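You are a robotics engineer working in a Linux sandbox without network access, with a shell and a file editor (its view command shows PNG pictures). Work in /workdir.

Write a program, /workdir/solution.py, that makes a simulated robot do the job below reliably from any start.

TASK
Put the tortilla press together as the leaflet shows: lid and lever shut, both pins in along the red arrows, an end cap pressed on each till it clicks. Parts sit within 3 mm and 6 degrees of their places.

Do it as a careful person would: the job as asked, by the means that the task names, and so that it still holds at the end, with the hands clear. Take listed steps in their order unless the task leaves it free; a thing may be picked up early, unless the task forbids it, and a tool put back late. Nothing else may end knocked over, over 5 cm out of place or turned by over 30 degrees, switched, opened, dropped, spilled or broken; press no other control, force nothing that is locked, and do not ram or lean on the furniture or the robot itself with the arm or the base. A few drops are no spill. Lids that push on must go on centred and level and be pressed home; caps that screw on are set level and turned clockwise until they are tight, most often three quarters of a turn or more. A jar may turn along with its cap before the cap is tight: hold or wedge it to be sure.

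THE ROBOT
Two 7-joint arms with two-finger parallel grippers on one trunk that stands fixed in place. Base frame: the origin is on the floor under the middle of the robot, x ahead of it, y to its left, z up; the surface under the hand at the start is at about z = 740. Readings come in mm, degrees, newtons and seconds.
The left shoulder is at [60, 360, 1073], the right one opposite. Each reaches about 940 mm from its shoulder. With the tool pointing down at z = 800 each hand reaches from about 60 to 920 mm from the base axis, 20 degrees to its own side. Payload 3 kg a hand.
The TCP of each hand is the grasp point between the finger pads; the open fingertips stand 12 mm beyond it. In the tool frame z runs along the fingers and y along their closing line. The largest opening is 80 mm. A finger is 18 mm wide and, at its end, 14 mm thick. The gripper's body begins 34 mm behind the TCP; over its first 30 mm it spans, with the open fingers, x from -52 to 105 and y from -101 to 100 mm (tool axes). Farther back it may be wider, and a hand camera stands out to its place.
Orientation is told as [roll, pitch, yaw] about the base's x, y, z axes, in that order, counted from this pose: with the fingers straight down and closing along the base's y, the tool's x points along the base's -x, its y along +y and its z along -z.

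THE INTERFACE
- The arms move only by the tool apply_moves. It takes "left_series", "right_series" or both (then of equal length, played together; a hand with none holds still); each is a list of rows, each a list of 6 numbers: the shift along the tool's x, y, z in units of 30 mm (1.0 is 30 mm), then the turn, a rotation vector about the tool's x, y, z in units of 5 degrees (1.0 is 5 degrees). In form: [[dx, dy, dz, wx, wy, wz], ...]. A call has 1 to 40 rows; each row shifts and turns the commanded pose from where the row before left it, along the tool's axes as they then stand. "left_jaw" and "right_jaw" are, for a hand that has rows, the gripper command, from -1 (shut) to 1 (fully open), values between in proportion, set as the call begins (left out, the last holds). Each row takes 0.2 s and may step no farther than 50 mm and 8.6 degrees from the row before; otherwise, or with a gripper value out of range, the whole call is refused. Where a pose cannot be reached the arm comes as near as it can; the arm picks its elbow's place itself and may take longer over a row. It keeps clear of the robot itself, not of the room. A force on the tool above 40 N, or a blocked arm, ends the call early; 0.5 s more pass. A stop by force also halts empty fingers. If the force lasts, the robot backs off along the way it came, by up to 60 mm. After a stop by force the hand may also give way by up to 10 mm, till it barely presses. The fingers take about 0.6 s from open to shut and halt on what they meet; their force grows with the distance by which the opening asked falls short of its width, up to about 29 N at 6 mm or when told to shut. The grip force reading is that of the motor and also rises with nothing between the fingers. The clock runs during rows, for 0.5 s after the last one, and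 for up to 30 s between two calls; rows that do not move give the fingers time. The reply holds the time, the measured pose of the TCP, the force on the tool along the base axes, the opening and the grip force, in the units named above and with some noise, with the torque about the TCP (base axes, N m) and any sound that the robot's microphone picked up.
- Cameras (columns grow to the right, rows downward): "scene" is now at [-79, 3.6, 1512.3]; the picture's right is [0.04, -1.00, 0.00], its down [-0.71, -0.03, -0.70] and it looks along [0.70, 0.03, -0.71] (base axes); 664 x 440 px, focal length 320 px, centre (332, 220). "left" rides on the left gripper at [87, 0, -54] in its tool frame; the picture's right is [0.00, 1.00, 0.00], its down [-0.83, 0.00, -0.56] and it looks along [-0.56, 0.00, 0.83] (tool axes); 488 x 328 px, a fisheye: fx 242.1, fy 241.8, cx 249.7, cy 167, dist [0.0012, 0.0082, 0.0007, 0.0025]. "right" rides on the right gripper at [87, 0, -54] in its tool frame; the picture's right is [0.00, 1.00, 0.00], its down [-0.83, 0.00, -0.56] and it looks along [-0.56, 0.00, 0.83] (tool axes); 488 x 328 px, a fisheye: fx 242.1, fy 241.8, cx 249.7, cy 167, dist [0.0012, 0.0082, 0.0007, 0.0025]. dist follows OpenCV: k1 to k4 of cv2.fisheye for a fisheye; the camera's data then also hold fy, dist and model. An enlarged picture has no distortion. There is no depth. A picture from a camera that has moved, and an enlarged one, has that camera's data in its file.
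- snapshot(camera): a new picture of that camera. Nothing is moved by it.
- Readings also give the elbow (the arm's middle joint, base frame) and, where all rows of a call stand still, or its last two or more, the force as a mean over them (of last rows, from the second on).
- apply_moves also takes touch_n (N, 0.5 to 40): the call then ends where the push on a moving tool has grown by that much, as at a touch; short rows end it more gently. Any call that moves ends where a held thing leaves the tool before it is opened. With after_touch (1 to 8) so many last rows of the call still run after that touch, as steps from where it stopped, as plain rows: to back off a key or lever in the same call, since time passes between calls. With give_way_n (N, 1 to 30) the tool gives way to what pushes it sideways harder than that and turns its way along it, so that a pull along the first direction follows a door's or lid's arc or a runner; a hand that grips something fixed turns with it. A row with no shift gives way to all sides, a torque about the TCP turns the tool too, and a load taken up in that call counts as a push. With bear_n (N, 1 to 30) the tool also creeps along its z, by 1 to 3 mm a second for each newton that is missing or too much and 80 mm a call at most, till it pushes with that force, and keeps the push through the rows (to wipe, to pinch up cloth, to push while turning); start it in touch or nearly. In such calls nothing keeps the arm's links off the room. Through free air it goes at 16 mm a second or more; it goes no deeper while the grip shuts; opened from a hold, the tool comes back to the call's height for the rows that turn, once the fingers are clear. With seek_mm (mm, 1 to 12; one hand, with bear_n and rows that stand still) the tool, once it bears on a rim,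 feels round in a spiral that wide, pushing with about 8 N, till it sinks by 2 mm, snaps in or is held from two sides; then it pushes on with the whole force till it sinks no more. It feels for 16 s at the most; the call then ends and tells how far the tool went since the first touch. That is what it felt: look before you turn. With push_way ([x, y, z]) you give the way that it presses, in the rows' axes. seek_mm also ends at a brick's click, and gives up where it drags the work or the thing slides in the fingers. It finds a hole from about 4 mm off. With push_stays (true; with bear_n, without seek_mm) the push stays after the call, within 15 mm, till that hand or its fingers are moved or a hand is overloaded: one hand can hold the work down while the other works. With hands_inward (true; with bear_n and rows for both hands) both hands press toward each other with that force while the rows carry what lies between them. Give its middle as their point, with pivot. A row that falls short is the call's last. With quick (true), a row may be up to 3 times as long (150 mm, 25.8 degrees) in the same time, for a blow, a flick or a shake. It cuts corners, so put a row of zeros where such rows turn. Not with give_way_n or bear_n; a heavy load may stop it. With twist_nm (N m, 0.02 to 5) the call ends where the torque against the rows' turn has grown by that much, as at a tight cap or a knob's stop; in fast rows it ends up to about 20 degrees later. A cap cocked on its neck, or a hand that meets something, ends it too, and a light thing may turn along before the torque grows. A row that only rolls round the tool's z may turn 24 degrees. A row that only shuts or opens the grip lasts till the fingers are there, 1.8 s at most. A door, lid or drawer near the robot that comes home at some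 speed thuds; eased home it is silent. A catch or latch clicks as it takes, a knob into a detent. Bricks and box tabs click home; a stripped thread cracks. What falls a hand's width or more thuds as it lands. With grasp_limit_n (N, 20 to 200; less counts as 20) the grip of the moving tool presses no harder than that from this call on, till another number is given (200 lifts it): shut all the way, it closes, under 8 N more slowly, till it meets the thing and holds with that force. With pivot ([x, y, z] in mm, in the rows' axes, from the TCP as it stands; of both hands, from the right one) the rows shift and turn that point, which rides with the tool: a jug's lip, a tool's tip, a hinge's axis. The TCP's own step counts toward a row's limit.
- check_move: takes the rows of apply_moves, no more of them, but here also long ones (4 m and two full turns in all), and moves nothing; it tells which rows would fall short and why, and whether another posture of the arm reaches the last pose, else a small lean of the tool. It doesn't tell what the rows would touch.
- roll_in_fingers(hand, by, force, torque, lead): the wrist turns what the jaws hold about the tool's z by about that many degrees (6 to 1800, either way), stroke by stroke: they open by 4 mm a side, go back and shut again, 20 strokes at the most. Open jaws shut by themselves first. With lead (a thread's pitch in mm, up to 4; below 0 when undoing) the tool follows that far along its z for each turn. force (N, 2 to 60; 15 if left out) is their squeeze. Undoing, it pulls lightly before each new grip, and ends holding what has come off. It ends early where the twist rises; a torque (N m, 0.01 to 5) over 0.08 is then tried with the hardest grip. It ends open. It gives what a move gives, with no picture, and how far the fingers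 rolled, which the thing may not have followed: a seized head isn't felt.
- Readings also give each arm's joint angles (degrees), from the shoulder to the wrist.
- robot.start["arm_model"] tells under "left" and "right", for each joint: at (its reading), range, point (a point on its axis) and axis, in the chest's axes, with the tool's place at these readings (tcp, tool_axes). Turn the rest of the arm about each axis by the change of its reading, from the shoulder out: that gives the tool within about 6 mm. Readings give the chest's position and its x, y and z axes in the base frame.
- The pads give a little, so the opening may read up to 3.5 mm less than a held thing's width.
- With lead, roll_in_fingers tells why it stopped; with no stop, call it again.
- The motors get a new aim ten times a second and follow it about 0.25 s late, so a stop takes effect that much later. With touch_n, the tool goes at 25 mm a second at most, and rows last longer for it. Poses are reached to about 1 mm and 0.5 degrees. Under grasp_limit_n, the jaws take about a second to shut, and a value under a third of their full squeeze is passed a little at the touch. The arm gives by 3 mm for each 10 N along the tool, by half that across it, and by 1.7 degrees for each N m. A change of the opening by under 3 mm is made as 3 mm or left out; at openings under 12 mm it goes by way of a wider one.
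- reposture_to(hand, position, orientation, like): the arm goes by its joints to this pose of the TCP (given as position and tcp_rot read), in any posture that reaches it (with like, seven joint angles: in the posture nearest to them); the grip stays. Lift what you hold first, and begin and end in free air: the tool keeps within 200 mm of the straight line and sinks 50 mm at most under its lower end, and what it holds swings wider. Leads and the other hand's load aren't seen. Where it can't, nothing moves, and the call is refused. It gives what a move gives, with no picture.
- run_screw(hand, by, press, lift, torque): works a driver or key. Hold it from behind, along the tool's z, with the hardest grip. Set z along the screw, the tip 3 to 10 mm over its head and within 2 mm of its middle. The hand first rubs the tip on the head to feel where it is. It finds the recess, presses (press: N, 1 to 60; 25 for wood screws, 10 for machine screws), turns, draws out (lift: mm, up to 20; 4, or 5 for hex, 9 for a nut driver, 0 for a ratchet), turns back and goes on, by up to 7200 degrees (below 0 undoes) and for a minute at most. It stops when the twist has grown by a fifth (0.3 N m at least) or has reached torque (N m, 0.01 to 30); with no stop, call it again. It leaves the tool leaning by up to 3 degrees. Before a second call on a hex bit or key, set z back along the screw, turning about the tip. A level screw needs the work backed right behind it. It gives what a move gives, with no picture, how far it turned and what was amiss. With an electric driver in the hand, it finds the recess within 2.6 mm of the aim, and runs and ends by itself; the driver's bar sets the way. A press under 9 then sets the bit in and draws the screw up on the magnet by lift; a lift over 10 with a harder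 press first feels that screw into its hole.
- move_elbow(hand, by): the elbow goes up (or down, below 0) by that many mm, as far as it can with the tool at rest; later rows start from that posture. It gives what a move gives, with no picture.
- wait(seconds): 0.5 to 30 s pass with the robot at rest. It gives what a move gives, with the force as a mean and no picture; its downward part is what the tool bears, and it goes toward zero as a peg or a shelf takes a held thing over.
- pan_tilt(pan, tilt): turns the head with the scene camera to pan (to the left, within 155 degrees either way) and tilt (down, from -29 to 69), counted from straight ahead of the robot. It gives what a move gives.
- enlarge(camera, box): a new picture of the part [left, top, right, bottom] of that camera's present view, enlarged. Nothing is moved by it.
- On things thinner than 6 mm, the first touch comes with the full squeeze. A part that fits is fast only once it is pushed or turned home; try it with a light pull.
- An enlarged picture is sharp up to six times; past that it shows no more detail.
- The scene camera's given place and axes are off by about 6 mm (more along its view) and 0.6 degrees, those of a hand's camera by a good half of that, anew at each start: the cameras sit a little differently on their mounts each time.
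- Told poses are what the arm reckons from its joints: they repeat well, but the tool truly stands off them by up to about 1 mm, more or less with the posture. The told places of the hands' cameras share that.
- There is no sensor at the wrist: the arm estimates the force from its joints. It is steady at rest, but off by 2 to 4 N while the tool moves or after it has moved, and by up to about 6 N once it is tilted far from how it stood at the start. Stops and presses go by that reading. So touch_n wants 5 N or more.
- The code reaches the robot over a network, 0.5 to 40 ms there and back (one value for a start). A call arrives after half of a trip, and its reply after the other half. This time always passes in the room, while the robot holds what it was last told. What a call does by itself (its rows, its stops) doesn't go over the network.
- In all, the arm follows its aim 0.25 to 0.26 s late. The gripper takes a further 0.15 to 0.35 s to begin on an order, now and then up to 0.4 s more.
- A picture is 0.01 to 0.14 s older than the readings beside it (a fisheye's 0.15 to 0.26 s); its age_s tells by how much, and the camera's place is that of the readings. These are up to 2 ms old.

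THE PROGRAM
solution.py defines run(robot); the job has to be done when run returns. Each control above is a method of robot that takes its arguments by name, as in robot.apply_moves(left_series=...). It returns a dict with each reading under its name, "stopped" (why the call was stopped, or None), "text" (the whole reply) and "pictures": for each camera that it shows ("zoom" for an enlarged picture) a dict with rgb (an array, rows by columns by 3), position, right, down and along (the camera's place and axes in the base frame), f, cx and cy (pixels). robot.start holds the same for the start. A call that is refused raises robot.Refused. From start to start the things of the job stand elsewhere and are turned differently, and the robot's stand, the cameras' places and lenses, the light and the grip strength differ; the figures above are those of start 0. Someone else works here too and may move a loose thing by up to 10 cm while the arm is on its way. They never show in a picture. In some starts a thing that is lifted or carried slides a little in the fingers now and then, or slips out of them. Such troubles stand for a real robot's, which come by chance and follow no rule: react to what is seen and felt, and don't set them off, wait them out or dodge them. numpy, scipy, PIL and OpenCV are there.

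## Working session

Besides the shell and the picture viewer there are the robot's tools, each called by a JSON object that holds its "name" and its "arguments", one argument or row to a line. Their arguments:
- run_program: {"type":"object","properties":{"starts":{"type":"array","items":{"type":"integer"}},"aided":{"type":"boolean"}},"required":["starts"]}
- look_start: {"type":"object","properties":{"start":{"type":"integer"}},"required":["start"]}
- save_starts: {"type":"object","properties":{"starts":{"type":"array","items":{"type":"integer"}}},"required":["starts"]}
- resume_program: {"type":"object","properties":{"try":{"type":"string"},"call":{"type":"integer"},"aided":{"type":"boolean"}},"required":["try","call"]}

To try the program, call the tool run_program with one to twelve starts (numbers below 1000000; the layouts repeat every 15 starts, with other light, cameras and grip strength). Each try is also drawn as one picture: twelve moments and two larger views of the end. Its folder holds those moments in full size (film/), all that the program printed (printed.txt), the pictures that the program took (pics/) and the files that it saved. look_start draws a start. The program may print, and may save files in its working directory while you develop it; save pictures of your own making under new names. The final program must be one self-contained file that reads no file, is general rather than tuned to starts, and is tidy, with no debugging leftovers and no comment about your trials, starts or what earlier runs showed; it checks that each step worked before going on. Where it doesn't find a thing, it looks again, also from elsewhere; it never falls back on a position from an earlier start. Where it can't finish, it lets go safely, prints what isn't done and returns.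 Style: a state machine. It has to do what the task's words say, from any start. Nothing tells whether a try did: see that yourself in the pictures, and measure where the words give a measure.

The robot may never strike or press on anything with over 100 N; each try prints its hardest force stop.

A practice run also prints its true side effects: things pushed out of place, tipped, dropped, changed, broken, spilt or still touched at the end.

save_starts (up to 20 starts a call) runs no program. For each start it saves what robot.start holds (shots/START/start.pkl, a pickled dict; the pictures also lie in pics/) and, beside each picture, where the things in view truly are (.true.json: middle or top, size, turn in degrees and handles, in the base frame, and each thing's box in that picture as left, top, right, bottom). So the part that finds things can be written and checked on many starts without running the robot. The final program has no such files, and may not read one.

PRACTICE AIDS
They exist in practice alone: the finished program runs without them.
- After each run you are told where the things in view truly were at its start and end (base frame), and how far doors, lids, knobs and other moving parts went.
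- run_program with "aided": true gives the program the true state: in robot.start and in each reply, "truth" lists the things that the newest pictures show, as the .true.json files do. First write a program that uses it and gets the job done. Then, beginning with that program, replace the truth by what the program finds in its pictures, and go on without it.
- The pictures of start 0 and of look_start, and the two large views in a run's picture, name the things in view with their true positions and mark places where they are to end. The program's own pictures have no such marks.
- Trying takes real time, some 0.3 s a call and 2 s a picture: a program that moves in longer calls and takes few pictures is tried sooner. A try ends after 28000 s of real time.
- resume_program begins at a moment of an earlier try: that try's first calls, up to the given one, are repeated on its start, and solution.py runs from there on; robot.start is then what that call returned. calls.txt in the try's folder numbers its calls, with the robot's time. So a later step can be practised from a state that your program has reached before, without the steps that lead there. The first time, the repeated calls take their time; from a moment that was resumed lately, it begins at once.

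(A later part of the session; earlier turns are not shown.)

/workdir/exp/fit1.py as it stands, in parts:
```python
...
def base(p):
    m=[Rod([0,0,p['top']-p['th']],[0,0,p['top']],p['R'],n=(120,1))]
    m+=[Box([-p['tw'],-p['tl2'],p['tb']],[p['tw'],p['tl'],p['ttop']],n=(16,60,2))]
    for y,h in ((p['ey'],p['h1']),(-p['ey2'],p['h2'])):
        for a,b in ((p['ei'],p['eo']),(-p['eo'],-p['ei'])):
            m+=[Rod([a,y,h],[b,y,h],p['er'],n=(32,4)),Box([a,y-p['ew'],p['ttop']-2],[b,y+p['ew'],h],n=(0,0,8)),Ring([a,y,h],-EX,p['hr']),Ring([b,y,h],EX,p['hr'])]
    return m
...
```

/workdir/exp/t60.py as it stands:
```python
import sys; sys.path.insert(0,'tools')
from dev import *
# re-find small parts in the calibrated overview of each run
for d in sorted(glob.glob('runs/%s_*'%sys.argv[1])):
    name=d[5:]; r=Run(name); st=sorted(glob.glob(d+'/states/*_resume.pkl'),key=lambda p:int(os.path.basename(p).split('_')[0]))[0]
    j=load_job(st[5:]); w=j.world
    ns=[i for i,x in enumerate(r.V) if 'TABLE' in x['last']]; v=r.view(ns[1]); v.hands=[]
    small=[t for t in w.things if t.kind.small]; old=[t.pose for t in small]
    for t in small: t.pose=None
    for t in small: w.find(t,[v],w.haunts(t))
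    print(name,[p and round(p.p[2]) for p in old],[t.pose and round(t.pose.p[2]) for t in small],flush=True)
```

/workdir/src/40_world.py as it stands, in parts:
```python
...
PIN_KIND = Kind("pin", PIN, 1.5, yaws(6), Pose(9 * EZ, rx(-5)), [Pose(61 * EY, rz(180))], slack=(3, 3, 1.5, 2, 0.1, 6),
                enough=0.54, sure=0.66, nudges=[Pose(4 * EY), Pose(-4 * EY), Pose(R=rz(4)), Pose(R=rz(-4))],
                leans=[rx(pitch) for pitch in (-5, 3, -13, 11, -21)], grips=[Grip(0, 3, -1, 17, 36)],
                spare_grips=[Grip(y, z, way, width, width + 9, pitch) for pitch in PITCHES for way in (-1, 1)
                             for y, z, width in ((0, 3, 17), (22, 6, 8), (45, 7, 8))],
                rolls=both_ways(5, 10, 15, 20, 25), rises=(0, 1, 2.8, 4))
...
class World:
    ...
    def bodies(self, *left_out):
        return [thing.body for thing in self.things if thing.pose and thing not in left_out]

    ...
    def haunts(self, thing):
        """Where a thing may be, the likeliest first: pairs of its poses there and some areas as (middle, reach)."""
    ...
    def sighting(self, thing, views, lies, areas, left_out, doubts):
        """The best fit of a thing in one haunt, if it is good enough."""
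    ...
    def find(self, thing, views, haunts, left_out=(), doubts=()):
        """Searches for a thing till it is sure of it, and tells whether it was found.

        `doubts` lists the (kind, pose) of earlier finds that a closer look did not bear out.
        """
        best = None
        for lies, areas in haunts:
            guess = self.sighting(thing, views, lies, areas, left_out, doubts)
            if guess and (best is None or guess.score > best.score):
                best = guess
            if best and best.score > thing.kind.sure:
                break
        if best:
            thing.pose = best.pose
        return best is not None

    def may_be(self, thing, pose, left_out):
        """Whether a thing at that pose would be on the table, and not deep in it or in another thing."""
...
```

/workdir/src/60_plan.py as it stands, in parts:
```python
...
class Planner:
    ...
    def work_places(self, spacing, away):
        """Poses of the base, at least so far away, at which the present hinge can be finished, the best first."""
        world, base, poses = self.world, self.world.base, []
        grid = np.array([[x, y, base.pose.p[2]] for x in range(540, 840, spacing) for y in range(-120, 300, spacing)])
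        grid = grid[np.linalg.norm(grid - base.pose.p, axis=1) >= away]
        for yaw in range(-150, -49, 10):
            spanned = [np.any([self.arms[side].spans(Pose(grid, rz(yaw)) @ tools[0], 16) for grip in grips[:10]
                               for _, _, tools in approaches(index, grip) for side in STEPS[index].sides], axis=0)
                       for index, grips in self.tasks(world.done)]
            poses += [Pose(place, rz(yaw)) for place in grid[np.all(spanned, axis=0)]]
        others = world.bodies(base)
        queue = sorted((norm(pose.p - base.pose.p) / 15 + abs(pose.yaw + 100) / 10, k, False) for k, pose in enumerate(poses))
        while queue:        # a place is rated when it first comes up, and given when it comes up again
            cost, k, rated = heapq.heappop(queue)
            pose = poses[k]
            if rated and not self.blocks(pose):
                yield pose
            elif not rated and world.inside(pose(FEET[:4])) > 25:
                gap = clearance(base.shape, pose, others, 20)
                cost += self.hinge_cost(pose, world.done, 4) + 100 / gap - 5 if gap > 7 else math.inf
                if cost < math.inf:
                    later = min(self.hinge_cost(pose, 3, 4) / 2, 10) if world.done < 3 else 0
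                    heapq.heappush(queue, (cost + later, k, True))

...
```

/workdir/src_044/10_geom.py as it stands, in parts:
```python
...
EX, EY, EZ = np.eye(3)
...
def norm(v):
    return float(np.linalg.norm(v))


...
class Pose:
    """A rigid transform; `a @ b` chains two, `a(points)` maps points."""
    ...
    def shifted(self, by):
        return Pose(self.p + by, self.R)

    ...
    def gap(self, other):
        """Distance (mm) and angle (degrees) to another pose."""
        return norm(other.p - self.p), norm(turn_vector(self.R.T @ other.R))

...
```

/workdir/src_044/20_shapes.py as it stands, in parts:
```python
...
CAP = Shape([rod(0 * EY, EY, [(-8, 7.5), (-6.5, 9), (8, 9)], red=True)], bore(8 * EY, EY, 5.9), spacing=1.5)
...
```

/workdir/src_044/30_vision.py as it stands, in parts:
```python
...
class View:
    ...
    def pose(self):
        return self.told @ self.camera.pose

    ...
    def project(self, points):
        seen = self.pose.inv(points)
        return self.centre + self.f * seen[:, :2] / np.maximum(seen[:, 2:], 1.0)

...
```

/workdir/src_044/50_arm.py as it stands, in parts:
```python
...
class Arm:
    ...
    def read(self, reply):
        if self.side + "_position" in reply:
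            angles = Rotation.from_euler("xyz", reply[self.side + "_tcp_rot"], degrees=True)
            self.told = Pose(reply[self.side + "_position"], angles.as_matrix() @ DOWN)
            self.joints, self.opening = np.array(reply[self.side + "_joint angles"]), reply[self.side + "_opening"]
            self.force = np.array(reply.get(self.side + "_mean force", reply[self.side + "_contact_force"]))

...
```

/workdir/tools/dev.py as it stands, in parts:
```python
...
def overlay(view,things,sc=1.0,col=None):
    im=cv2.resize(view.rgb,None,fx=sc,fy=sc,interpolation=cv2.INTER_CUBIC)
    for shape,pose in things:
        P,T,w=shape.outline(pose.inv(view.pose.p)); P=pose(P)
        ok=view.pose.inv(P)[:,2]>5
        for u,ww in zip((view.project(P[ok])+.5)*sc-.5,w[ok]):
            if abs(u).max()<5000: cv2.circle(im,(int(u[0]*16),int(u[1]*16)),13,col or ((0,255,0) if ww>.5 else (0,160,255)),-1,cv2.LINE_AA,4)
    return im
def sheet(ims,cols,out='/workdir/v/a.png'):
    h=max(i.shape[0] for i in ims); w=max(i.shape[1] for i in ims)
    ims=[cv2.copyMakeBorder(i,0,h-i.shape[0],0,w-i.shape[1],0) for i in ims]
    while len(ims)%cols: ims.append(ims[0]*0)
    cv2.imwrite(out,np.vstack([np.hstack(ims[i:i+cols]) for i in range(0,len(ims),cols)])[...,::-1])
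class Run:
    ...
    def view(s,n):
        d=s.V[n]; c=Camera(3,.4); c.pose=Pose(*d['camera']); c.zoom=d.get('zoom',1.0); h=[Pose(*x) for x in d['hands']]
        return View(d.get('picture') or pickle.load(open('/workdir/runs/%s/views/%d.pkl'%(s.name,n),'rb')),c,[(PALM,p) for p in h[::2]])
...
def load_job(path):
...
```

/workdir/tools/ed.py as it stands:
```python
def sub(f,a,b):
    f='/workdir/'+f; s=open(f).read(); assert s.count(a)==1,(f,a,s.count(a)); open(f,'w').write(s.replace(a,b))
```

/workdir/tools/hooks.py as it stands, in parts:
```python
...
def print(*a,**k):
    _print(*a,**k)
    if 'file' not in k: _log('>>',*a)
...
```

View /workdir/v/a.png

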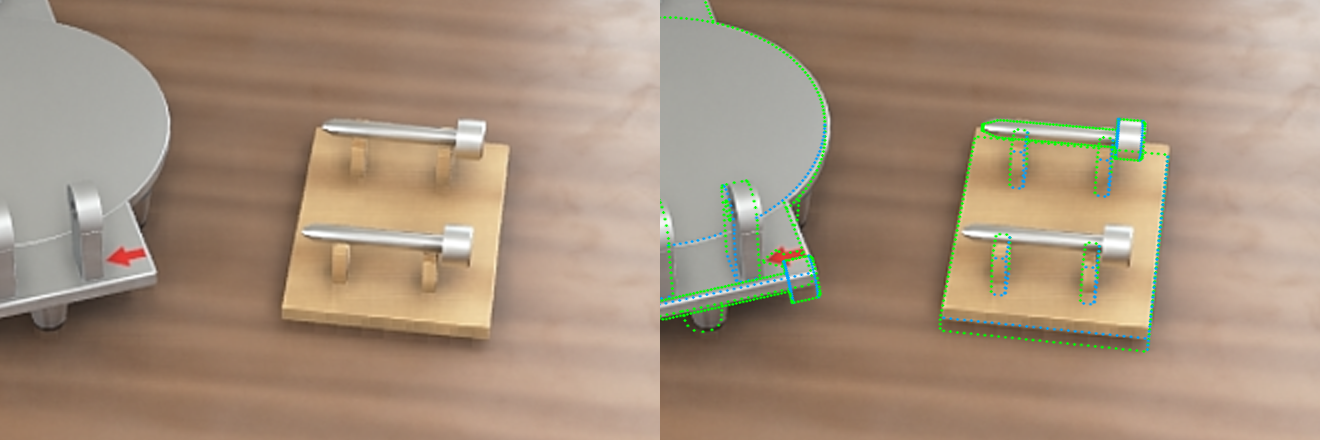

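```bash
cd /workdir && cat > exp/t66.py <<'EOF'
import sys; sys.path.insert(0,'tools'); exec(open('tools/dev.py').read())
j=load_job('044_start134/states/59_move_base.pkl'); w=j.world
R=Run('044_start134'); v=R.view(15); v.hands=[]
pin=[t for t in w.loose if t.kind is PIN_KIND][1]; pin.pose=None
rate=w.rate
def r(*a,**k):
    g=rate(*a,**k); print('    ',a[1],'->',g.pose,round(g.score,2),round(g.support,2),round(g.shown),w.may_be(a[0],g.pose,())); return g
w.rate=r
for lies,areas in w.haunts(pin):
    g=w.sighting(pin,[v],lies,areas,(),()); print(g and (g.pose,g.score))
print('rest')
rest=w.pin_rest; old=rest.pose; rest.pose=None
for t in w.loose:
    if t.kind.small: t.pose=None
for lies,areas in w.haunts(rest):
    g=w.sighting(rest,[v],lies,areas,(),()); print(g and (g.pose,g.score))
for by in (3,6,9): r(rest,old.shifted(by*EX),[v],w.bodies(rest),(4,2.5,1.5,1))
EOF
OMP_NUM_THREADS=1 python3 exp/t66.py
```

```text
     (721.0, 5.1, 770.0 | 0.0, 0.0, 0.0) -> (719.1, 4.1, 769.5 | 1.9, 0.0, -0.5) 0.57 0.57 218 True
     (721.0, 66.1, 770.0 | 0.0, 0.0, 180.0) -> (720.2, 66.8, 771.2 | -0.1, 0.0, 177.2) 0.46 0.46 212 True
     (718.0, -8.4, 770.0 | 0.0, 0.0, 6.0) -> (720.3, -8.4, 770.0 | -1.7, -0.1, 1.7) 0.62 0.62 219 True
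     (711.6, 52.3, 770.0 | 0.0, 0.0, -174.0) -> (711.8, 52.0, 769.5 | 2.2, -0.1, -170.8) 0.44 0.44 214 True
     (722.5, 80.1, 770.0 | 0.0, 0.0, 180.0) -> (724.9, 79.9, 770.4 | -3.9, -0.1, 176.9) 0.46 0.46 194 True
     (722.5, 19.1, 770.0 | 0.0, 0.0, -0.0) -> (716.7, 16.9, 768.4 | 2.7, 0.1, -6.8) 0.37 0.37 208 True
((719.1, 4.1, 769.5 | 1.9, 0.0, -0.5), np.float64(0.5687070610494253))
     (1064.9, -423.0, 749.0 | -5.0, 0.0, -90.0) -> (1065.1, -427.0, 749.0 | -9.2, 0.4, -86.8) 0.44 0.44 230 False
     (1125.6, -423.0, 743.7 | 5.0, 0.0, 90.0) -> (1122.1, -420.9, 742.0 | 3.0, -0.3, 93.5) 0.35 0.35 247 False
     (1003.4, -426.0, 749.0 | -5.0, 0.0, -96.0) -> (1002.5, -427.8, 749.1 | -5.9, 0.2, -93.8) 0.43 0.43 232 False
     (1063.8, -432.4, 743.7 | 5.0, 0.0, 84.0) -> (1066.4, -430.3, 744.6 | 4.7, -0.3, 87.3) 0.44 0.44 248 False
     (743.9, 4.0, 749.0 | -5.0, 0.0, -6.0) -> (741.5, 3.3, 749.1 | -5.2, 0.3, -2.8) 0.8 0.8 93 False
     (750.2, 64.4, 743.7 | 5.0, 0.0, 174.0) -> (744.2, 64.7, 742.0 | 5.4, -0.4, 179.0) 0.63 0.64 72 False
     (1075.4, -423.0, 749.0 | -5.0, 0.0, -90.0) -> (1080.4, -428.5, 748.5 | -9.5, 0.4, -86.7) 0.46 0.46 230 False
     (1136.1, -423.0, 743.7 | 5.0, 0.0, 90.0) -> (1137.2, -423.6, 743.7 | 5.4, 0.5, 84.7) 0.45 0.45 247 False
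None
     (676.2, 134.1, 777.0 | -5.0, 0.0, 18.0) -> (677.5, 135.4, 776.9 | -4.9, 0.1, 19.2) 0.61 0.61 220 True
     (657.4, 191.9, 771.7 | 5.0, 0.0, -162.0) -> (658.6, 192.1, 770.7 | 5.5, -0.1, -161.2) 0.51 0.51 230 True
     (716.7, 287.1, 777.0 | -5.0, 0.0, 144.0) -> (713.4, 288.3, 775.9 | -3.0, 0.2, 146.3) 0.42 0.42 245 True
     (681.0, 238.0, 771.7 | 5.0, 0.0, -36.0) -> (679.5, 237.5, 771.0 | 5.6, -0.2, -34.1) 0.42 0.42 234 True
     (670.2, 150.6, 777.0 | -5.0, 0.0, 18.0) -> (670.5, 151.0, 776.8 | -5.6, -0.0, 17.9) 0.55 0.55 230 True
     (651.4, 208.4, 771.7 | 5.0, 0.0, -162.0) -> (651.9, 209.7, 770.9 | 5.3, 0.0, -162.4) 0.54 0.54 220 True
((677.5, 135.4, 776.9 | -4.9, 0.1, 19.2), np.float64(0.6119723312349018))
rest
     (748.4, 31.0, 740.0 | 0.0, 0.0, 0.0) -> (748.0, 30.6, 740.0 | 0.0, -0.0, -2.0) 0.67 0.67 819 True
     (748.4, 31.0, 740.0 | 0.0, 0.0, 180.0) -> (748.0, 30.5, 740.0 | -0.0, 0.0, 178.1) 0.6 0.6 819 True
((748.0, 30.6, 740.0 | 0.0, -0.0, -2.0), np.float64(0.6729492836118173))
     (751.0, 30.6, 740.0 | 0.0, -0.0, -2.0) -> (747.9, 30.6, 740.1 | 0.0, -0.0, -2.0) 0.67 0.67 819 True
     (754.0, 30.6, 740.0 | 0.0, -0.0, -2.0) -> (754.6, 30.4, 740.0 | 0.0, 0.0, -2.0) 0.72 0.72 819 True
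     (757.0, 30.6, 740.0 | 0.0, -0.0, -2.0) -> (754.6, 30.4, 740.0 | 0.0, 0.0, -2.0) 0.72 0.72 819 True
```

```bash
cd /workdir && python3 - <<'EOF'
import sys; sys.path.insert(0,'tools')
from ed import sub
sub('src/40_world.py','''            if guess and (best is None or guess.score > best.score):
                best = guess
''','''            elsewhere = guess and best and guess.pose.gap(best.pose)[0] > 70        # and so less likely
            if guess and (best is None or guess.score > best.score + 0.07 * elsewhere):
                best = guess
''')
EOF
OMP_NUM_THREADS=1 timeout 550 python3 exp/t60.py 044; cat tools/build.sh; awk 'length>125{print FILENAME": "FNR": "length}' src/*.py
```

```text
044_start126 [770, 769, 771, 769] [770, 769, 771, 769]
044_start127 [769, 769, 770, 769] [769, 769, 770, 769]
044_start128 [770, 769, 769, 769] [770, 769, 769, 769]
044_start129 [770, 769, 770, 769] [770, 769, 770, 769]
044_start130 [770, 769, 769, 769] [770, 769, 769, 769]
044_start131 [770, 769, 770, 769] [770, 769, 770, 769]
044_start132 [770, 769, 770, 769] [770, 769, 770, 769]
044_start133 [769, 769, 769, 769] [769, 769, 769, 769]
044_start134 [770, 769, 777, 769] [770, 769, 770, 769]
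044_start135 [770, 769, 770, 769] [770, 769, 770, 769]
044_start136 [770, 769, 770, 769] [770, 769, 770, 769]
044_start137 [770, 769, 770, 769] [770, 769, 770, 769]
#!/bin/bash
cd /workdir; cat src/*.py > solution.py; [ "$1" = final ] || cat tools/opts.py tools/hooks.py $@ >> solution.py; python3 -c "exec(open('solution.py').read())" && wc -l solution.py
src/60_plan.py: 131: 126
```

```bash
cd /workdir && python3 - <<'EOF'
import sys; sys.path.insert(0,'tools')
from ed import sub
sub('src/60_plan.py','''        queue = sorted((norm(pose.p - base.pose.p) / 15 + abs(pose.yaw + 100) / 10, k, False) for k, pose in enumerate(poses))
''','''        queue = sorted((norm(pose.p - base.pose.p) / 15 + abs(pose.yaw + 100) / 10, k, False)
                       for k, pose in enumerate(poses))
''')
EOF
tools/build.sh; du -sh runs; df -h /workdir | tail -1
```

```text
2334 solution.py
26G	runs
/dev/vda        252G   27G   55G  34% /
```

{"name": "run_program", "arguments": {
  "starts": [138,139,140,141,142,143,144,145,146,147,148,149],
  "aided": true
}}

```text
start 138: the program ran to its end; ended at 961 s after 618 calls; force stops 0; side effects: none; picture: runs/045_start138/film.png
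truly, at the start (base frame, mm): press base middle [784.0, 144.0, 776.0], turned -97.0 degrees; press lid middle [809.0, 424.0, 753.0], turned 158.0 degrees; press lever middle [801.0, -328.0, 755.0], turned -37.0 degrees; hinge pin middle [720.0, -69.0, 770.0], turned 2.0 degrees; hinge pin middle [790.0, -66.0, 770.0], turned 2.0 degrees; end cap middle [570.0, 332.0, 769.0], turned 173.0 degrees; end cap middle [562.0, 272.0, 769.0], turned 173.0 degrees; cap rest middle [567.0, 302.0, 751.0], turned -97.0 degrees; pin rest middle [754.0, -70.0, 755.0], turned -88.0 degrees; lever rest middle [830.0, -312.0, 751.0], turned -113.0 degrees
truly, at the end (base frame, mm): press base middle [643.0, 133.0, 776.0], turned -108.0 degrees; press lid middle [658.0, 128.0, 781.0], turned -108.0 degrees; press lever middle [644.0, 132.0, 808.0], turned -108.0 degrees; hinge pin middle [738.0, 104.0, 782.0], turned -18.0 degrees; hinge pin middle [549.0, 163.0, 800.0], turned -18.0 degrees; end cap middle [559.0, 195.0, 800.0], turned 163.0 degrees; end cap middle [747.0, 135.0, 782.0], turned -17.0 degrees; cap rest middle [567.0, 302.0, 751.0], turned -97.0 degrees
Setback: the lid slipped out of the left hand.
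The lid lies 0.4 mm and the lever 0.8 mm off the middle.
The press is put together.

start 139: the program ran to its end; ended at 961 s after 623 calls; force stops 0; side effects: none; picture: runs/045_start139/film.png
truly, at the start (base frame, mm): press base middle [741.0, 70.0, 776.0], turned -94.0 degrees; press lid middle [734.0, 292.0, 753.0], turned -175.0 degrees; press lever middle [654.0, -312.0, 756.0], turned -117.0 degrees; hinge pin middle [701.0, -109.0, 770.0], turned -17.0 degrees; hinge pin middle [768.0, -129.0, 770.0], turned -17.0 degrees; end cap middle [569.0, 359.0, 769.0], turned -173.0 degrees; end cap middle [577.0, 299.0, 769.0], turned -173.0 degrees; cap rest middle [574.0, 329.0, 751.0], turned -82.0 degrees; lever rest middle [710.0, -238.0, 751.0], turned -87.0 degrees; pin rest middle [733.0, -121.0, 755.0], turned -107.0 degrees
truly, at the end (base frame, mm): press base middle [665.0, 59.0, 776.0], turned -99.0 degrees; press lid middle [681.0, 57.0, 781.0], turned -99.0 degrees; press lever middle [667.0, 59.0, 808.0], turned -100.0 degrees; hinge pin middle [763.0, 43.0, 782.0], turned -9.0 degrees; hinge pin middle [568.0, 76.0, 800.0], turned -9.0 degrees; end cap middle [573.0, 108.0, 800.0], turned 170.0 degrees; end cap middle [769.0, 76.0, 782.0], turned 171.0 degrees; cap rest middle [574.0, 329.0, 751.0], turned -82.0 degrees
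Setback: the lid slipped out of the left hand.
Setback: the lid slipped out of the left hand.
Setback: the lid is not where it was seen.
The lid lies 0.3 mm and the lever 0.0 mm off the middle.
The press is put together.

start 140: the program ran to its end; ended at 806 s after 517 calls; force stops 0; side effects: none; picture: runs/045_start140/film.png
truly, at the start (base frame, mm): press base middle [697.0, 47.0, 776.0], turned 86.0 degrees; press lid middle [787.0, 282.0, 753.0], turned 50.0 degrees; press lever middle [830.0, -179.0, 758.0], turned 9.0 degrees; hinge pin middle [653.0, -136.0, 770.0], turned 19.0 degrees; hinge pin middle [720.0, -114.0, 770.0], turned 19.0 degrees; end cap middle [580.0, 319.0, 769.0], turned -179.0 degrees; end cap middle [581.0, 259.0, 769.0], turned -179.0 degrees; cap rest middle [581.0, 289.0, 751.0], turned -89.0 degrees; pin rest middle [687.0, -128.0, 755.0], turned -71.0 degrees; lever rest middle [757.0, -310.0, 751.0], turned -72.0 degrees
truly, at the end (base frame, mm): press base middle [665.0, 59.0, 776.0], turned -99.0 degrees; press lid middle [681.0, 56.0, 781.0], turned -99.0 degrees; press lever middle [667.0, 59.0, 808.0], turned -99.0 degrees; hinge pin middle [568.0, 75.0, 800.0], turned -9.0 degrees; hinge pin middle [763.0, 44.0, 782.0], turned -9.0 degrees; end cap middle [573.0, 108.0, 800.0], turned -9.0 degrees; end cap middle [768.0, 76.0, 782.0], turned 171.0 degrees; cap rest middle [580.0, 289.0, 751.0], turned -88.0 degrees
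The lid lies 0.2 mm and the lever 0.3 mm off the middle.
The press is put together.

start 141: the program ran to its end; ended at 799 s after 521 calls; force stops 0; side effects: none; picture: runs/045_start141/film.png
truly, at the start (base frame, mm): press base middle [808.0, 80.0, 776.0], turned -44.0 degrees; press lid middle [881.0, 397.0, 753.0], turned 71.0 degrees; press lever middle [795.0, -360.0, 756.0], turned -55.0 degrees; hinge pin middle [740.0, -129.0, 770.0], turned 6.0 degrees; hinge pin middle [810.0, -122.0, 770.0], turned 6.0 degrees; end cap middle [685.0, 375.0, 769.0], turned 163.0 degrees; end cap middle [668.0, 317.0, 769.0], turned 163.0 degrees; cap rest middle [677.0, 346.0, 751.0], turned -107.0 degrees; pin rest middle [775.0, -128.0, 755.0], turned -84.0 degrees; lever rest middle [827.0, -270.0, 751.0], turned -105.0 degrees
truly, at the end (base frame, mm): press base middle [720.0, 98.0, 776.0], turned -110.0 degrees; press lid middle [735.0, 93.0, 781.0], turned -110.0 degrees; press lever middle [721.0, 98.0, 808.0], turned -110.0 degrees; hinge pin middle [813.0, 64.0, 782.0], turned 160.0 degrees; hinge pin middle [627.0, 131.0, 800.0], turned -20.0 degrees; end cap middle [638.0, 162.0, 800.0], turned -20.0 degrees; end cap middle [824.0, 95.0, 782.0], turned 160.0 degrees; cap rest middle [675.0, 347.0, 751.0], turned -107.0 degrees
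The lid lies 0.0 mm and the lever 0.1 mm off the middle.
The press is put together.

start 142: the program ran to its end; ended at 986 s after 615 calls; force stops 0; side effects: none; picture: runs/045_start142/film.png
truly, at the start (base frame, mm): press base middle [691.0, 65.0, 776.0], turned 90.0 degrees; press lid middle [787.0, 381.0, 753.0], turned -63.0 degrees; press lever middle [570.0, -357.0, 756.0], turned 26.0 degrees; hinge pin middle [660.0, -152.0, 770.0], turned 27.0 degrees; hinge pin middle [722.0, -119.0, 770.0], turned 27.0 degrees; end cap middle [610.0, 379.0, 769.0], turned 178.0 degrees; end cap middle [608.0, 319.0, 769.0], turned 178.0 degrees; cap rest middle [610.0, 349.0, 751.0], turned -92.0 degrees; lever rest middle [661.0, -312.0, 751.0], turned -112.0 degrees; pin rest middle [691.0, -138.0, 755.0], turned -62.0 degrees; leaflet middle [957.0, -40.0, 873.0], turned -90.0 degrees
truly, at the end (base frame, mm): press base middle [628.0, 112.0, 776.0], turned -99.0 degrees; press lid middle [644.0, 110.0, 781.0], turned -100.0 degrees; press lever middle [630.0, 112.0, 808.0], turned -100.0 degrees; hinge pin middle [530.0, 128.0, 800.0], turned -10.0 degrees; hinge pin middle [726.0, 96.0, 782.0], turned -10.0 degrees; end cap middle [536.0, 161.0, 800.0], turned 170.0 degrees; end cap middle [731.0, 129.0, 782.0], turned 170.0 degrees; cap rest middle [608.0, 349.0, 751.0], turned -91.0 degrees; lever rest middle [661.0, -312.0, 751.0], turned -113.0 degrees
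Setback: the lever slipped out of the right hand.
The lid lies 0.2 mm and the lever 0.2 mm off the middle.
The press is put together.

start 143: the program ran to its end; ended at 852 s after 542 calls; force stops 0; side effects: none; picture: runs/045_start143/film.png
truly, at the start (base frame, mm): press base middle [708.0, 105.0, 776.0], turned -88.0 degrees; press lid middle [817.0, 413.0, 753.0], turned 65.0 degrees; press lever middle [824.0, -191.0, 756.0], turned 172.0 degrees; hinge pin middle [675.0, -180.0, 770.0], turned 32.0 degrees; hinge pin middle [734.0, -142.0, 770.0], turned 32.0 degrees; end cap middle [612.0, 296.0, 769.0], turned -175.0 degrees; end cap middle [617.0, 237.0, 769.0], turned -175.0 degrees; cap rest middle [615.0, 267.0, 751.0], turned -85.0 degrees; pin rest middle [705.0, -163.0, 755.0], turned -58.0 degrees; lever rest middle [733.0, -305.0, 751.0], turned -102.0 degrees
truly, at the end (base frame, mm): press base middle [648.0, 95.0, 776.0], turned -99.0 degrees; press lid middle [664.0, 92.0, 781.0], turned -99.0 degrees; press lever middle [650.0, 96.0, 808.0], turned -99.0 degrees; hinge pin middle [551.0, 111.0, 800.0], turned 171.0 degrees; hinge pin middle [746.0, 80.0, 782.0], turned -9.0 degrees; end cap middle [556.0, 144.0, 800.0], turned -9.0 degrees; end cap middle [751.0, 113.0, 782.0], turned 171.0 degrees; cap rest middle [614.0, 267.0, 751.0], turned -84.0 degrees; lever rest middle [733.0, -305.0, 751.0], turned -102.0 degrees
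Setback: the lever had to be laid down elsewhere first.
The lid lies 0.9 mm and the lever 0.0 mm off the middle.
The press is put together.

start 144: the program ran to its end; ended at 877 s after 563 calls; force stops 1, the hardest at 40 N; side effects: none; picture: runs/045_start144/film.png
truly, at the start (base frame, mm): press base middle [696.0, 95.0, 776.0], turned -59.0 degrees; press lid middle [772.0, 374.0, 753.0], turned 137.0 degrees; press lever middle [874.0, -268.0, 762.0], turned 13.0 degrees; hinge pin middle [668.0, -92.0, 770.0], turned -6.0 degrees; hinge pin middle [737.0, -99.0, 770.0], turned -6.0 degrees; end cap middle [591.0, 343.0, 769.0], turned 176.0 degrees; end cap middle [587.0, 283.0, 769.0], turned 176.0 degrees; cap rest middle [590.0, 313.0, 751.0], turned -94.0 degrees; pin rest middle [702.0, -98.0, 755.0], turned -96.0 degrees; lever rest middle [809.0, -276.0, 751.0], turned -57.0 degrees
truly, at the end (base frame, mm): press base middle [630.0, 151.0, 776.0], turned -109.0 degrees; press lid middle [646.0, 147.0, 781.0], turned -109.0 degrees; press lever middle [632.0, 152.0, 808.0], turned -109.0 degrees; hinge pin middle [724.0, 119.0, 782.0], turned -19.0 degrees; hinge pin middle [537.0, 184.0, 800.0], turned -19.0 degrees; end cap middle [548.0, 215.0, 800.0], turned 158.0 degrees; end cap middle [735.0, 150.0, 782.0], turned 161.0 degrees; cap rest middle [589.0, 313.0, 751.0], turned -94.0 degrees
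The lid lies 1.2 mm and the lever 0.8 mm off the middle.
The press is put together.

start 145: the program ran to its end; ended at 767 s after 502 calls; force stops 0; side effects: none; picture: runs/045_start145/film.png
truly, at the start (base frame, mm): press base middle [727.0, 59.0, 776.0], turned 88.0 degrees; press lid middle [811.0, 302.0, 753.0], turned -87.0 degrees; press lever middle [712.0, -249.0, 762.0], turned -82.0 degrees; hinge pin middle [654.0, -121.0, 770.0], turned 9.0 degrees; hinge pin middle [723.0, -110.0, 770.0], turned 9.0 degrees; end cap middle [650.0, 334.0, 769.0], turned 161.0 degrees; end cap middle [631.0, 277.0, 769.0], turned 161.0 degrees; lever rest middle [718.0, -280.0, 751.0], turned -64.0 degrees; pin rest middle [689.0, -118.0, 755.0], turned -81.0 degrees; cap rest middle [642.0, 305.0, 751.0], turned -109.0 degrees
truly, at the end (base frame, mm): press base middle [666.0, 78.0, 776.0], turned -110.0 degrees; press lid middle [680.0, 73.0, 781.0], turned -109.0 degrees; press lever middle [668.0, 79.0, 808.0], turned -109.0 degrees; hinge pin middle [573.0, 111.0, 800.0], turned -20.0 degrees; hinge pin middle [759.0, 45.0, 782.0], turned -20.0 degrees; end cap middle [584.0, 142.0, 800.0], turned 160.0 degrees; end cap middle [770.0, 76.0, 782.0], turned -19.0 degrees; cap rest middle [640.0, 306.0, 751.0], turned -108.0 degrees; lever rest middle [718.0, -280.0, 751.0], turned -64.0 degrees
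The lid lies 0.2 mm and the lever 1.0 mm off the middle.
The press is put together.

start 146: the program ran to its end; ended at 840 s after 541 calls; force stops 0; side effects: none; picture: runs/045_start146/film.png
truly, at the start (base frame, mm): press base middle [724.0, 103.0, 776.0], turned -101.0 degrees; press lid middle [791.0, 362.0, 753.0], turned 93.0 degrees; press lever middle [789.0, -313.0, 765.0], turned -13.0 degrees; hinge pin middle [712.0, -98.0, 770.0], turned -8.0 degrees; hinge pin middle [782.0, -108.0, 770.0], turned -8.0 degrees; end cap middle [589.0, 351.0, 769.0], turned -178.0 degrees; end cap middle [591.0, 291.0, 769.0], turned -178.0 degrees; lever rest middle [783.0, -266.0, 751.0], turned -64.0 degrees; cap rest middle [591.0, 321.0, 751.0], turned -88.0 degrees; pin rest middle [746.0, -105.0, 755.0], turned -98.0 degrees
truly, at the end (base frame, mm): press base middle [647.0, 115.0, 776.0], turned -120.0 degrees; press lid middle [660.0, 107.0, 781.0], turned -120.0 degrees; press lever middle [648.0, 114.0, 808.0], turned -119.0 degrees; hinge pin middle [733.0, 66.0, 782.0], turned -30.0 degrees; hinge pin middle [561.0, 165.0, 800.0], turned -30.0 degrees; end cap middle [577.0, 193.0, 800.0], turned 151.0 degrees; end cap middle [749.0, 95.0, 782.0], turned 150.0 degrees; cap rest middle [590.0, 321.0, 751.0], turned -88.0 degrees; yellow tin middle [650.0, -780.0, 749.0], turned -84.0 degrees
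The lid lies 0.4 mm and the lever 0.8 mm off the middle.
The press is put together.

start 147: the program ran to its end; ended at 960 s after 611 calls; force stops 0; side effects: none; picture: runs/045_start147/film.png
truly, at the start (base frame, mm): press base middle [699.0, 27.0, 776.0], turned 136.0 degrees; press lid middle [826.0, 324.0, 753.0], turned 122.0 degrees; press lever middle [919.0, -179.0, 756.0], turned 20.0 degrees; hinge pin middle [711.0, -190.0, 770.0], turned 1.0 degrees; hinge pin middle [781.0, -189.0, 770.0], turned 1.0 degrees; end cap middle [631.0, 291.0, 769.0], turned 176.0 degrees; end cap middle [627.0, 232.0, 769.0], turned 176.0 degrees; cap rest middle [629.0, 261.0, 751.0], turned -94.0 degrees; pin rest middle [746.0, -192.0, 755.0], turned -89.0 degrees; lever rest middle [800.0, -312.0, 751.0], turned -92.0 degrees
truly, at the end (base frame, mm): press base middle [663.0, 77.0, 776.0], turned -111.0 degrees; press lid middle [678.0, 71.0, 781.0], turned -111.0 degrees; press lever middle [665.0, 76.0, 808.0], turned -111.0 degrees; hinge pin middle [756.0, 41.0, 782.0], turned -21.0 degrees; hinge pin middle [571.0, 113.0, 800.0], turned -21.0 degrees; end cap middle [583.0, 143.0, 800.0], turned 159.0 degrees; end cap middle [767.0, 72.0, 782.0], turned 159.0 degrees; cap rest middle [628.0, 262.0, 751.0], turned -94.0 degrees; blue salsa cup middle [369.0, 820.0, 763.0], turned 90.0 degrees
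Setback: the lid is not where it was seen.
Setback: the lever had to be laid down elsewhere first.
The lid lies 0.0 mm and the lever 0.1 mm off the middle.
The press is put together.

start 148: the program ran to its end; ended at 1044 s after 672 calls; force stops 0; side effects: none; picture: runs/045_start148/film.png
truly, at the start (base frame, mm): press base middle [756.0, 116.0, 776.0], turned 91.0 degrees; press lid middle [792.0, 332.0, 753.0], turned -120.0 degrees; press lever middle [746.0, -267.0, 762.0], turned 58.0 degrees; hinge pin middle [724.0, -33.0, 770.0], turned -25.0 degrees; hinge pin middle [787.0, -63.0, 770.0], turned -25.0 degrees; end cap middle [589.0, 347.0, 769.0], turned -161.0 degrees; end cap middle [609.0, 290.0, 769.0], turned -161.0 degrees; cap rest middle [600.0, 319.0, 751.0], turned -71.0 degrees; lever rest middle [716.0, -220.0, 751.0], turned -63.0 degrees; pin rest middle [754.0, -50.0, 755.0], turned -115.0 degrees
truly, at the end (base frame, mm): press base middle [626.0, 151.0, 776.0], turned -120.0 degrees; press lid middle [639.0, 143.0, 781.0], turned -120.0 degrees; press lever middle [627.0, 150.0, 808.0], turned -120.0 degrees; hinge pin middle [712.0, 102.0, 782.0], turned -30.0 degrees; hinge pin middle [540.0, 200.0, 800.0], turned -30.0 degrees; end cap middle [557.0, 229.0, 800.0], turned 144.0 degrees; end cap middle [728.0, 130.0, 782.0], turned 149.0 degrees; cap rest middle [598.0, 318.0, 751.0], turned -71.0 degrees; yellow tin middle [650.0, -730.0, 749.0], turned -84.0 degrees
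Setback: the lid is not where it was seen.
Setback: the lid slipped out of the left hand.
Setback: the lid had to be laid down elsewhere first.
Setback: the lever slipped out of the right hand.
The lid lies 0.2 mm and the lever 0.1 mm off the middle.
The press is put together.

start 149: the program ran to its end; ended at 789 s after 507 calls; force stops 0; side effects: none; picture: runs/045_start149/film.png
truly, at the start (base frame, mm): press base middle [777.0, 219.0, 776.0], turned -67.0 degrees; press lid middle [786.0, 520.0, 753.0], turned 163.0 degrees; press lever middle [728.0, -235.0, 762.0], turned -152.0 degrees; hinge pin middle [720.0, 37.0, 770.0], turned -2.0 degrees; hinge pin middle [789.0, 34.0, 770.0], turned -2.0 degrees; end cap middle [583.0, 310.0, 769.0], turned 165.0 degrees; end cap middle [567.0, 252.0, 769.0], turned 165.0 degrees; cap rest middle [576.0, 281.0, 751.0], turned -105.0 degrees; pin rest middle [754.0, 33.0, 755.0], turned -92.0 degrees; lever rest middle [803.0, -173.0, 751.0], turned -70.0 degrees
truly, at the end (base frame, mm): press base middle [664.0, 149.0, 776.0], turned -90.0 degrees; press lid middle [680.0, 150.0, 781.0], turned -90.0 degrees; press lever middle [666.0, 150.0, 808.0], turned -90.0 degrees; hinge pin middle [763.0, 150.0, 782.0], turned -180.0 degrees; hinge pin middle [566.0, 149.0, 800.0], turned 0.0 degrees; end cap middle [565.0, 182.0, 800.0], turned -180.0 degrees; end cap middle [763.0, 183.0, 782.0], turned 8.0 degrees; cap rest middle [576.0, 281.0, 751.0], turned -105.0 degrees; yellow tin middle [650.0, -730.0, 749.0], turned -84.0 degrees
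The lid lies 0.6 mm and the lever 0.2 mm off the middle.
The press is put together.
```

```bash
cd /workdir; grep -n "seated\|^ *[0-9]* [A-Z_]* done\|fit v.*CAP.*d(" runs/045_start149/log.txt | grep -A6 "CHECK done [25]\|CENTRE" | cut -c1-220 | head -40; ls runs/045_start149/film runs/045_start149/pics | head -30
```

```text
274:  544 CHECK done 2 call 279 MB 222
277:  557    fit v[46, 47] BASE 0.76 596mm d(1.3,0.6) LID 0.64 984mm d(1.3,0.4) PIN 0.66 142mm d(1.2,0.0) CAP 0.76 161mm d(2.1,0.4)
278:  557    fit v[46, 47] BASE 0.76 591mm d(0.2,0.1) LID 0.67 987mm d(0.9,0.0) PIN 0.65 133mm d(1.4,0.6) CAP 0.79 161mm d(0.8,0.2)
280:  557   seated cap of the lid True (-33.3, 97.7, 43.0 | 0.6, 0.0, -90.4) [0.8 0.3 0.7]
281:  557 PLAN done 3 call 286 MB 222
282:  557 FETCH done 3 call 286 MB 222
286:  568    fit v[48] BASE 0.75 1082mm d(0.3,0.1) LID 0.77 1002mm d(0.1,0.3) PIN 0.66 52mm d(0.1,0.0) CAP 0.83 68mm d(0.2,0.0)
--
509:  875 CHECK done 5 call 492 MB 222
512:  887    fit v[76, 77] BASE 0.70 1557mm d(0.9,0.1) LID 0.73 1178mm d(0.5,0.0) PIN 0.46 82mm d(0.5,0.0) CAP 0.71 100mm d(0.2,0.0) LEVER 0.54 882mm d(0.5,0.1) PIN 0.67 133mm d(0.3,0.0) CAP 0.83 161mm d(1.0,0.2)
513:  887    fit v[76, 77] BASE 0.70 1614mm d(0.1,0.0) LID 0.69 1179mm d(0.8,0.1) PIN 0.63 55mm d(1.0,0.2) CAP 0.68 101mm d(1.0,0.1) LEVER 0.54 885mm d(0.8,0.1) PIN 0.62 131mm d(0.8,0.2) CAP 0.83 161mm d(0.6,0.5)
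515:  887   seated cap of the lever True (-33.4, -101.3, 61.0 | 0.5, 0.0, -90.1) [0.9 0.9 0.6]
516:  887 PLAN done 6 call 499 MB 222
517:  887 CENTRE done 6 call 499 MB 222
520:  894    fit v[78, 79] BASE 0.77 1743mm d(1.4,0.0) LID 0.72 1204mm d(0.7,0.1) PIN 0.60 133mm d(0.2,0.0) CAP 0.62 153mm d(0.3,0.0) LEVER 0.56 1053mm d(0.4,0.1) PIN 0.58 136mm d(0.3,0.0) CAP 0.65 155mm d(0.6,0.0)
521:  895    fit v[78, 79] BASE 0.78 1694mm d(0.1,0.0) LID 0.77 1419mm d(0.7,0.0) PIN 0.67 134mm d(1.3,0.0) CAP 0.75 159mm d(1.3,0.0) LEVER 0.55 1056mm d(1.5,0.1) PIN 0.59 102mm d(1.3,0.0) CAP 0.83 161mm d(1.1,0.0)
524:  895 FINISH done 6 call 505 MB 222
runs/045_start149/film:
00_0s.png
01_38s.png
02_65s.png
03_108s.png
04_140s.png
05_197s.png
06_251s.png
07_350s.png
08_434s.png
09_601s.png
10_702s.png
11_789s.png

runs/045_start149/pics:
000_left.json
000_left.png
000_right.json
000_right.png
000_scene.json
000_scene.png
006_scene.json
006_scene.png
007_zoom.json
007_zoom.png
008_zoom.json
008_zoom.png
009_zoom.json
009_zoom.png
010_zoom.json
```

```bash
cd /workdir && cat > exp/t67.py <<'EOF'
import sys; sys.path.insert(0,'tools'); exec(open('tools/dev.py').read())
R=Run('045_start149'); ims=[]
for n in (46,47,78,79):
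    v=R.view(n); l=R.V[n]['last']['CAP']; p=Pose(*l[-1][1:]) if n<70 else Pose(*l[-2][1:])
    raw=cv2.resize(v.rgb,None,fx=4,fy=4,interpolation=cv2.INTER_CUBIC); im=overlay(v,[(CAP,p)],4)
    c=((v.project(p.p[None])[0]+.5)*4).astype(int); x=max(0,c[0]-160); y=max(0,c[1]-160)
    ims+=[raw[y:y+320,x:x+320],im[y:y+320,x:x+320]]
sheet(ims,4)
EOF
OMP_NUM_THREADS=1 python3 exp/t67.py; ls shots | head; python3 - <<'EOF'
import json,glob
f=sorted(glob.glob('/workdir/shots/0/pics/*scene*.true.json'))[0]
for t in (lambda d: d if isinstance(d,list) else d.get('things',d))(json.load(open(f))): print(t)
EOF
```

```text
0
1
10
11
12
13
14
2
3
4
{'name': 'press base', 'centre': [773.0, 83.0, 776.0], 'size': [160.0, 224.0, 72.0], 'yaw': -74.0, 'tilt': 0, 'foot_top_z': [740.0, 812.0], 'box': [294, 169, 339, 219]}
{'name': 'press lid', 'centre': [771.0, 356.0, 753.0], 'size': [160.0, 189.0, 26.0], 'yaw': -139.0, 'tilt': 0, 'foot_top_z': [740.0, 766.0], 'box': [214, 180, 265, 214]}
{'name': 'press lever', 'centre': [582.0, -324.0, 756.0], 'size': [26.0, 223.0, 37.0], 'yaw': -156.0, 'tilt': 2, 'foot_top_z': [734.0, 777.0], 'box': [410, 227, 474, 256]}
{'name': 'hinge pin', 'centre': [781.0, -113.0, 770.0], 'size': [18.0, 18.0, 73.0], 'yaw': 17.0, 'tilt': 90, 'foot_top_z': [760.0, 780.0], 'box': [362, 189, 383, 195]}
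{'name': 'hinge pin', 'centre': [847.0, -92.0, 770.0], 'size': [18.0, 18.0, 73.0], 'yaw': 17.0, 'tilt': 90, 'foot_top_z': [760.0, 780.0], 'box': [356, 177, 376, 183]}
{'name': 'end cap', 'centre': [574.0, 327.0, 769.0], 'size': [18.0, 18.0, 16.0], 'yaw': 169.0, 'tilt': 90, 'foot_top_z': [759.0, 779.0], 'box': [230, 229, 238, 235]}
{'name': 'end cap', 'centre': [563.0, 269.0, 769.0], 'size': [18.0, 18.0, 16.0], 'yaw': 169.0, 'tilt': 90, 'foot_top_z': [759.0, 779.0], 'box': [248, 232, 255, 239]}
{'name': 'cap rest', 'centre': [569.0, 298.0, 751.0], 'size': [120.0, 60.0, 22.0], 'yaw': -101.0, 'tilt': 0, 'foot_top_z': [740.0, 762.0], 'box': [222, 228, 266, 250]}
{'name': 'lever rest', 'centre': [667.0, -282.0, 751.0], 'size': [70.0, 200.0, 22.0], 'yaw': -123.0, 'tilt': 0, 'foot_top_z': [740.0, 762.0], 'box': [401, 201, 445, 246]}
{'name': 'pin rest', 'centre': [814.0, -105.0, 755.0], 'size': [90.0, 120.0, 30.0], 'yaw': -73.0, 'tilt': 0, 'foot_top_z': [740.0, 770.0], 'box': [352, 180, 387, 206]}
```

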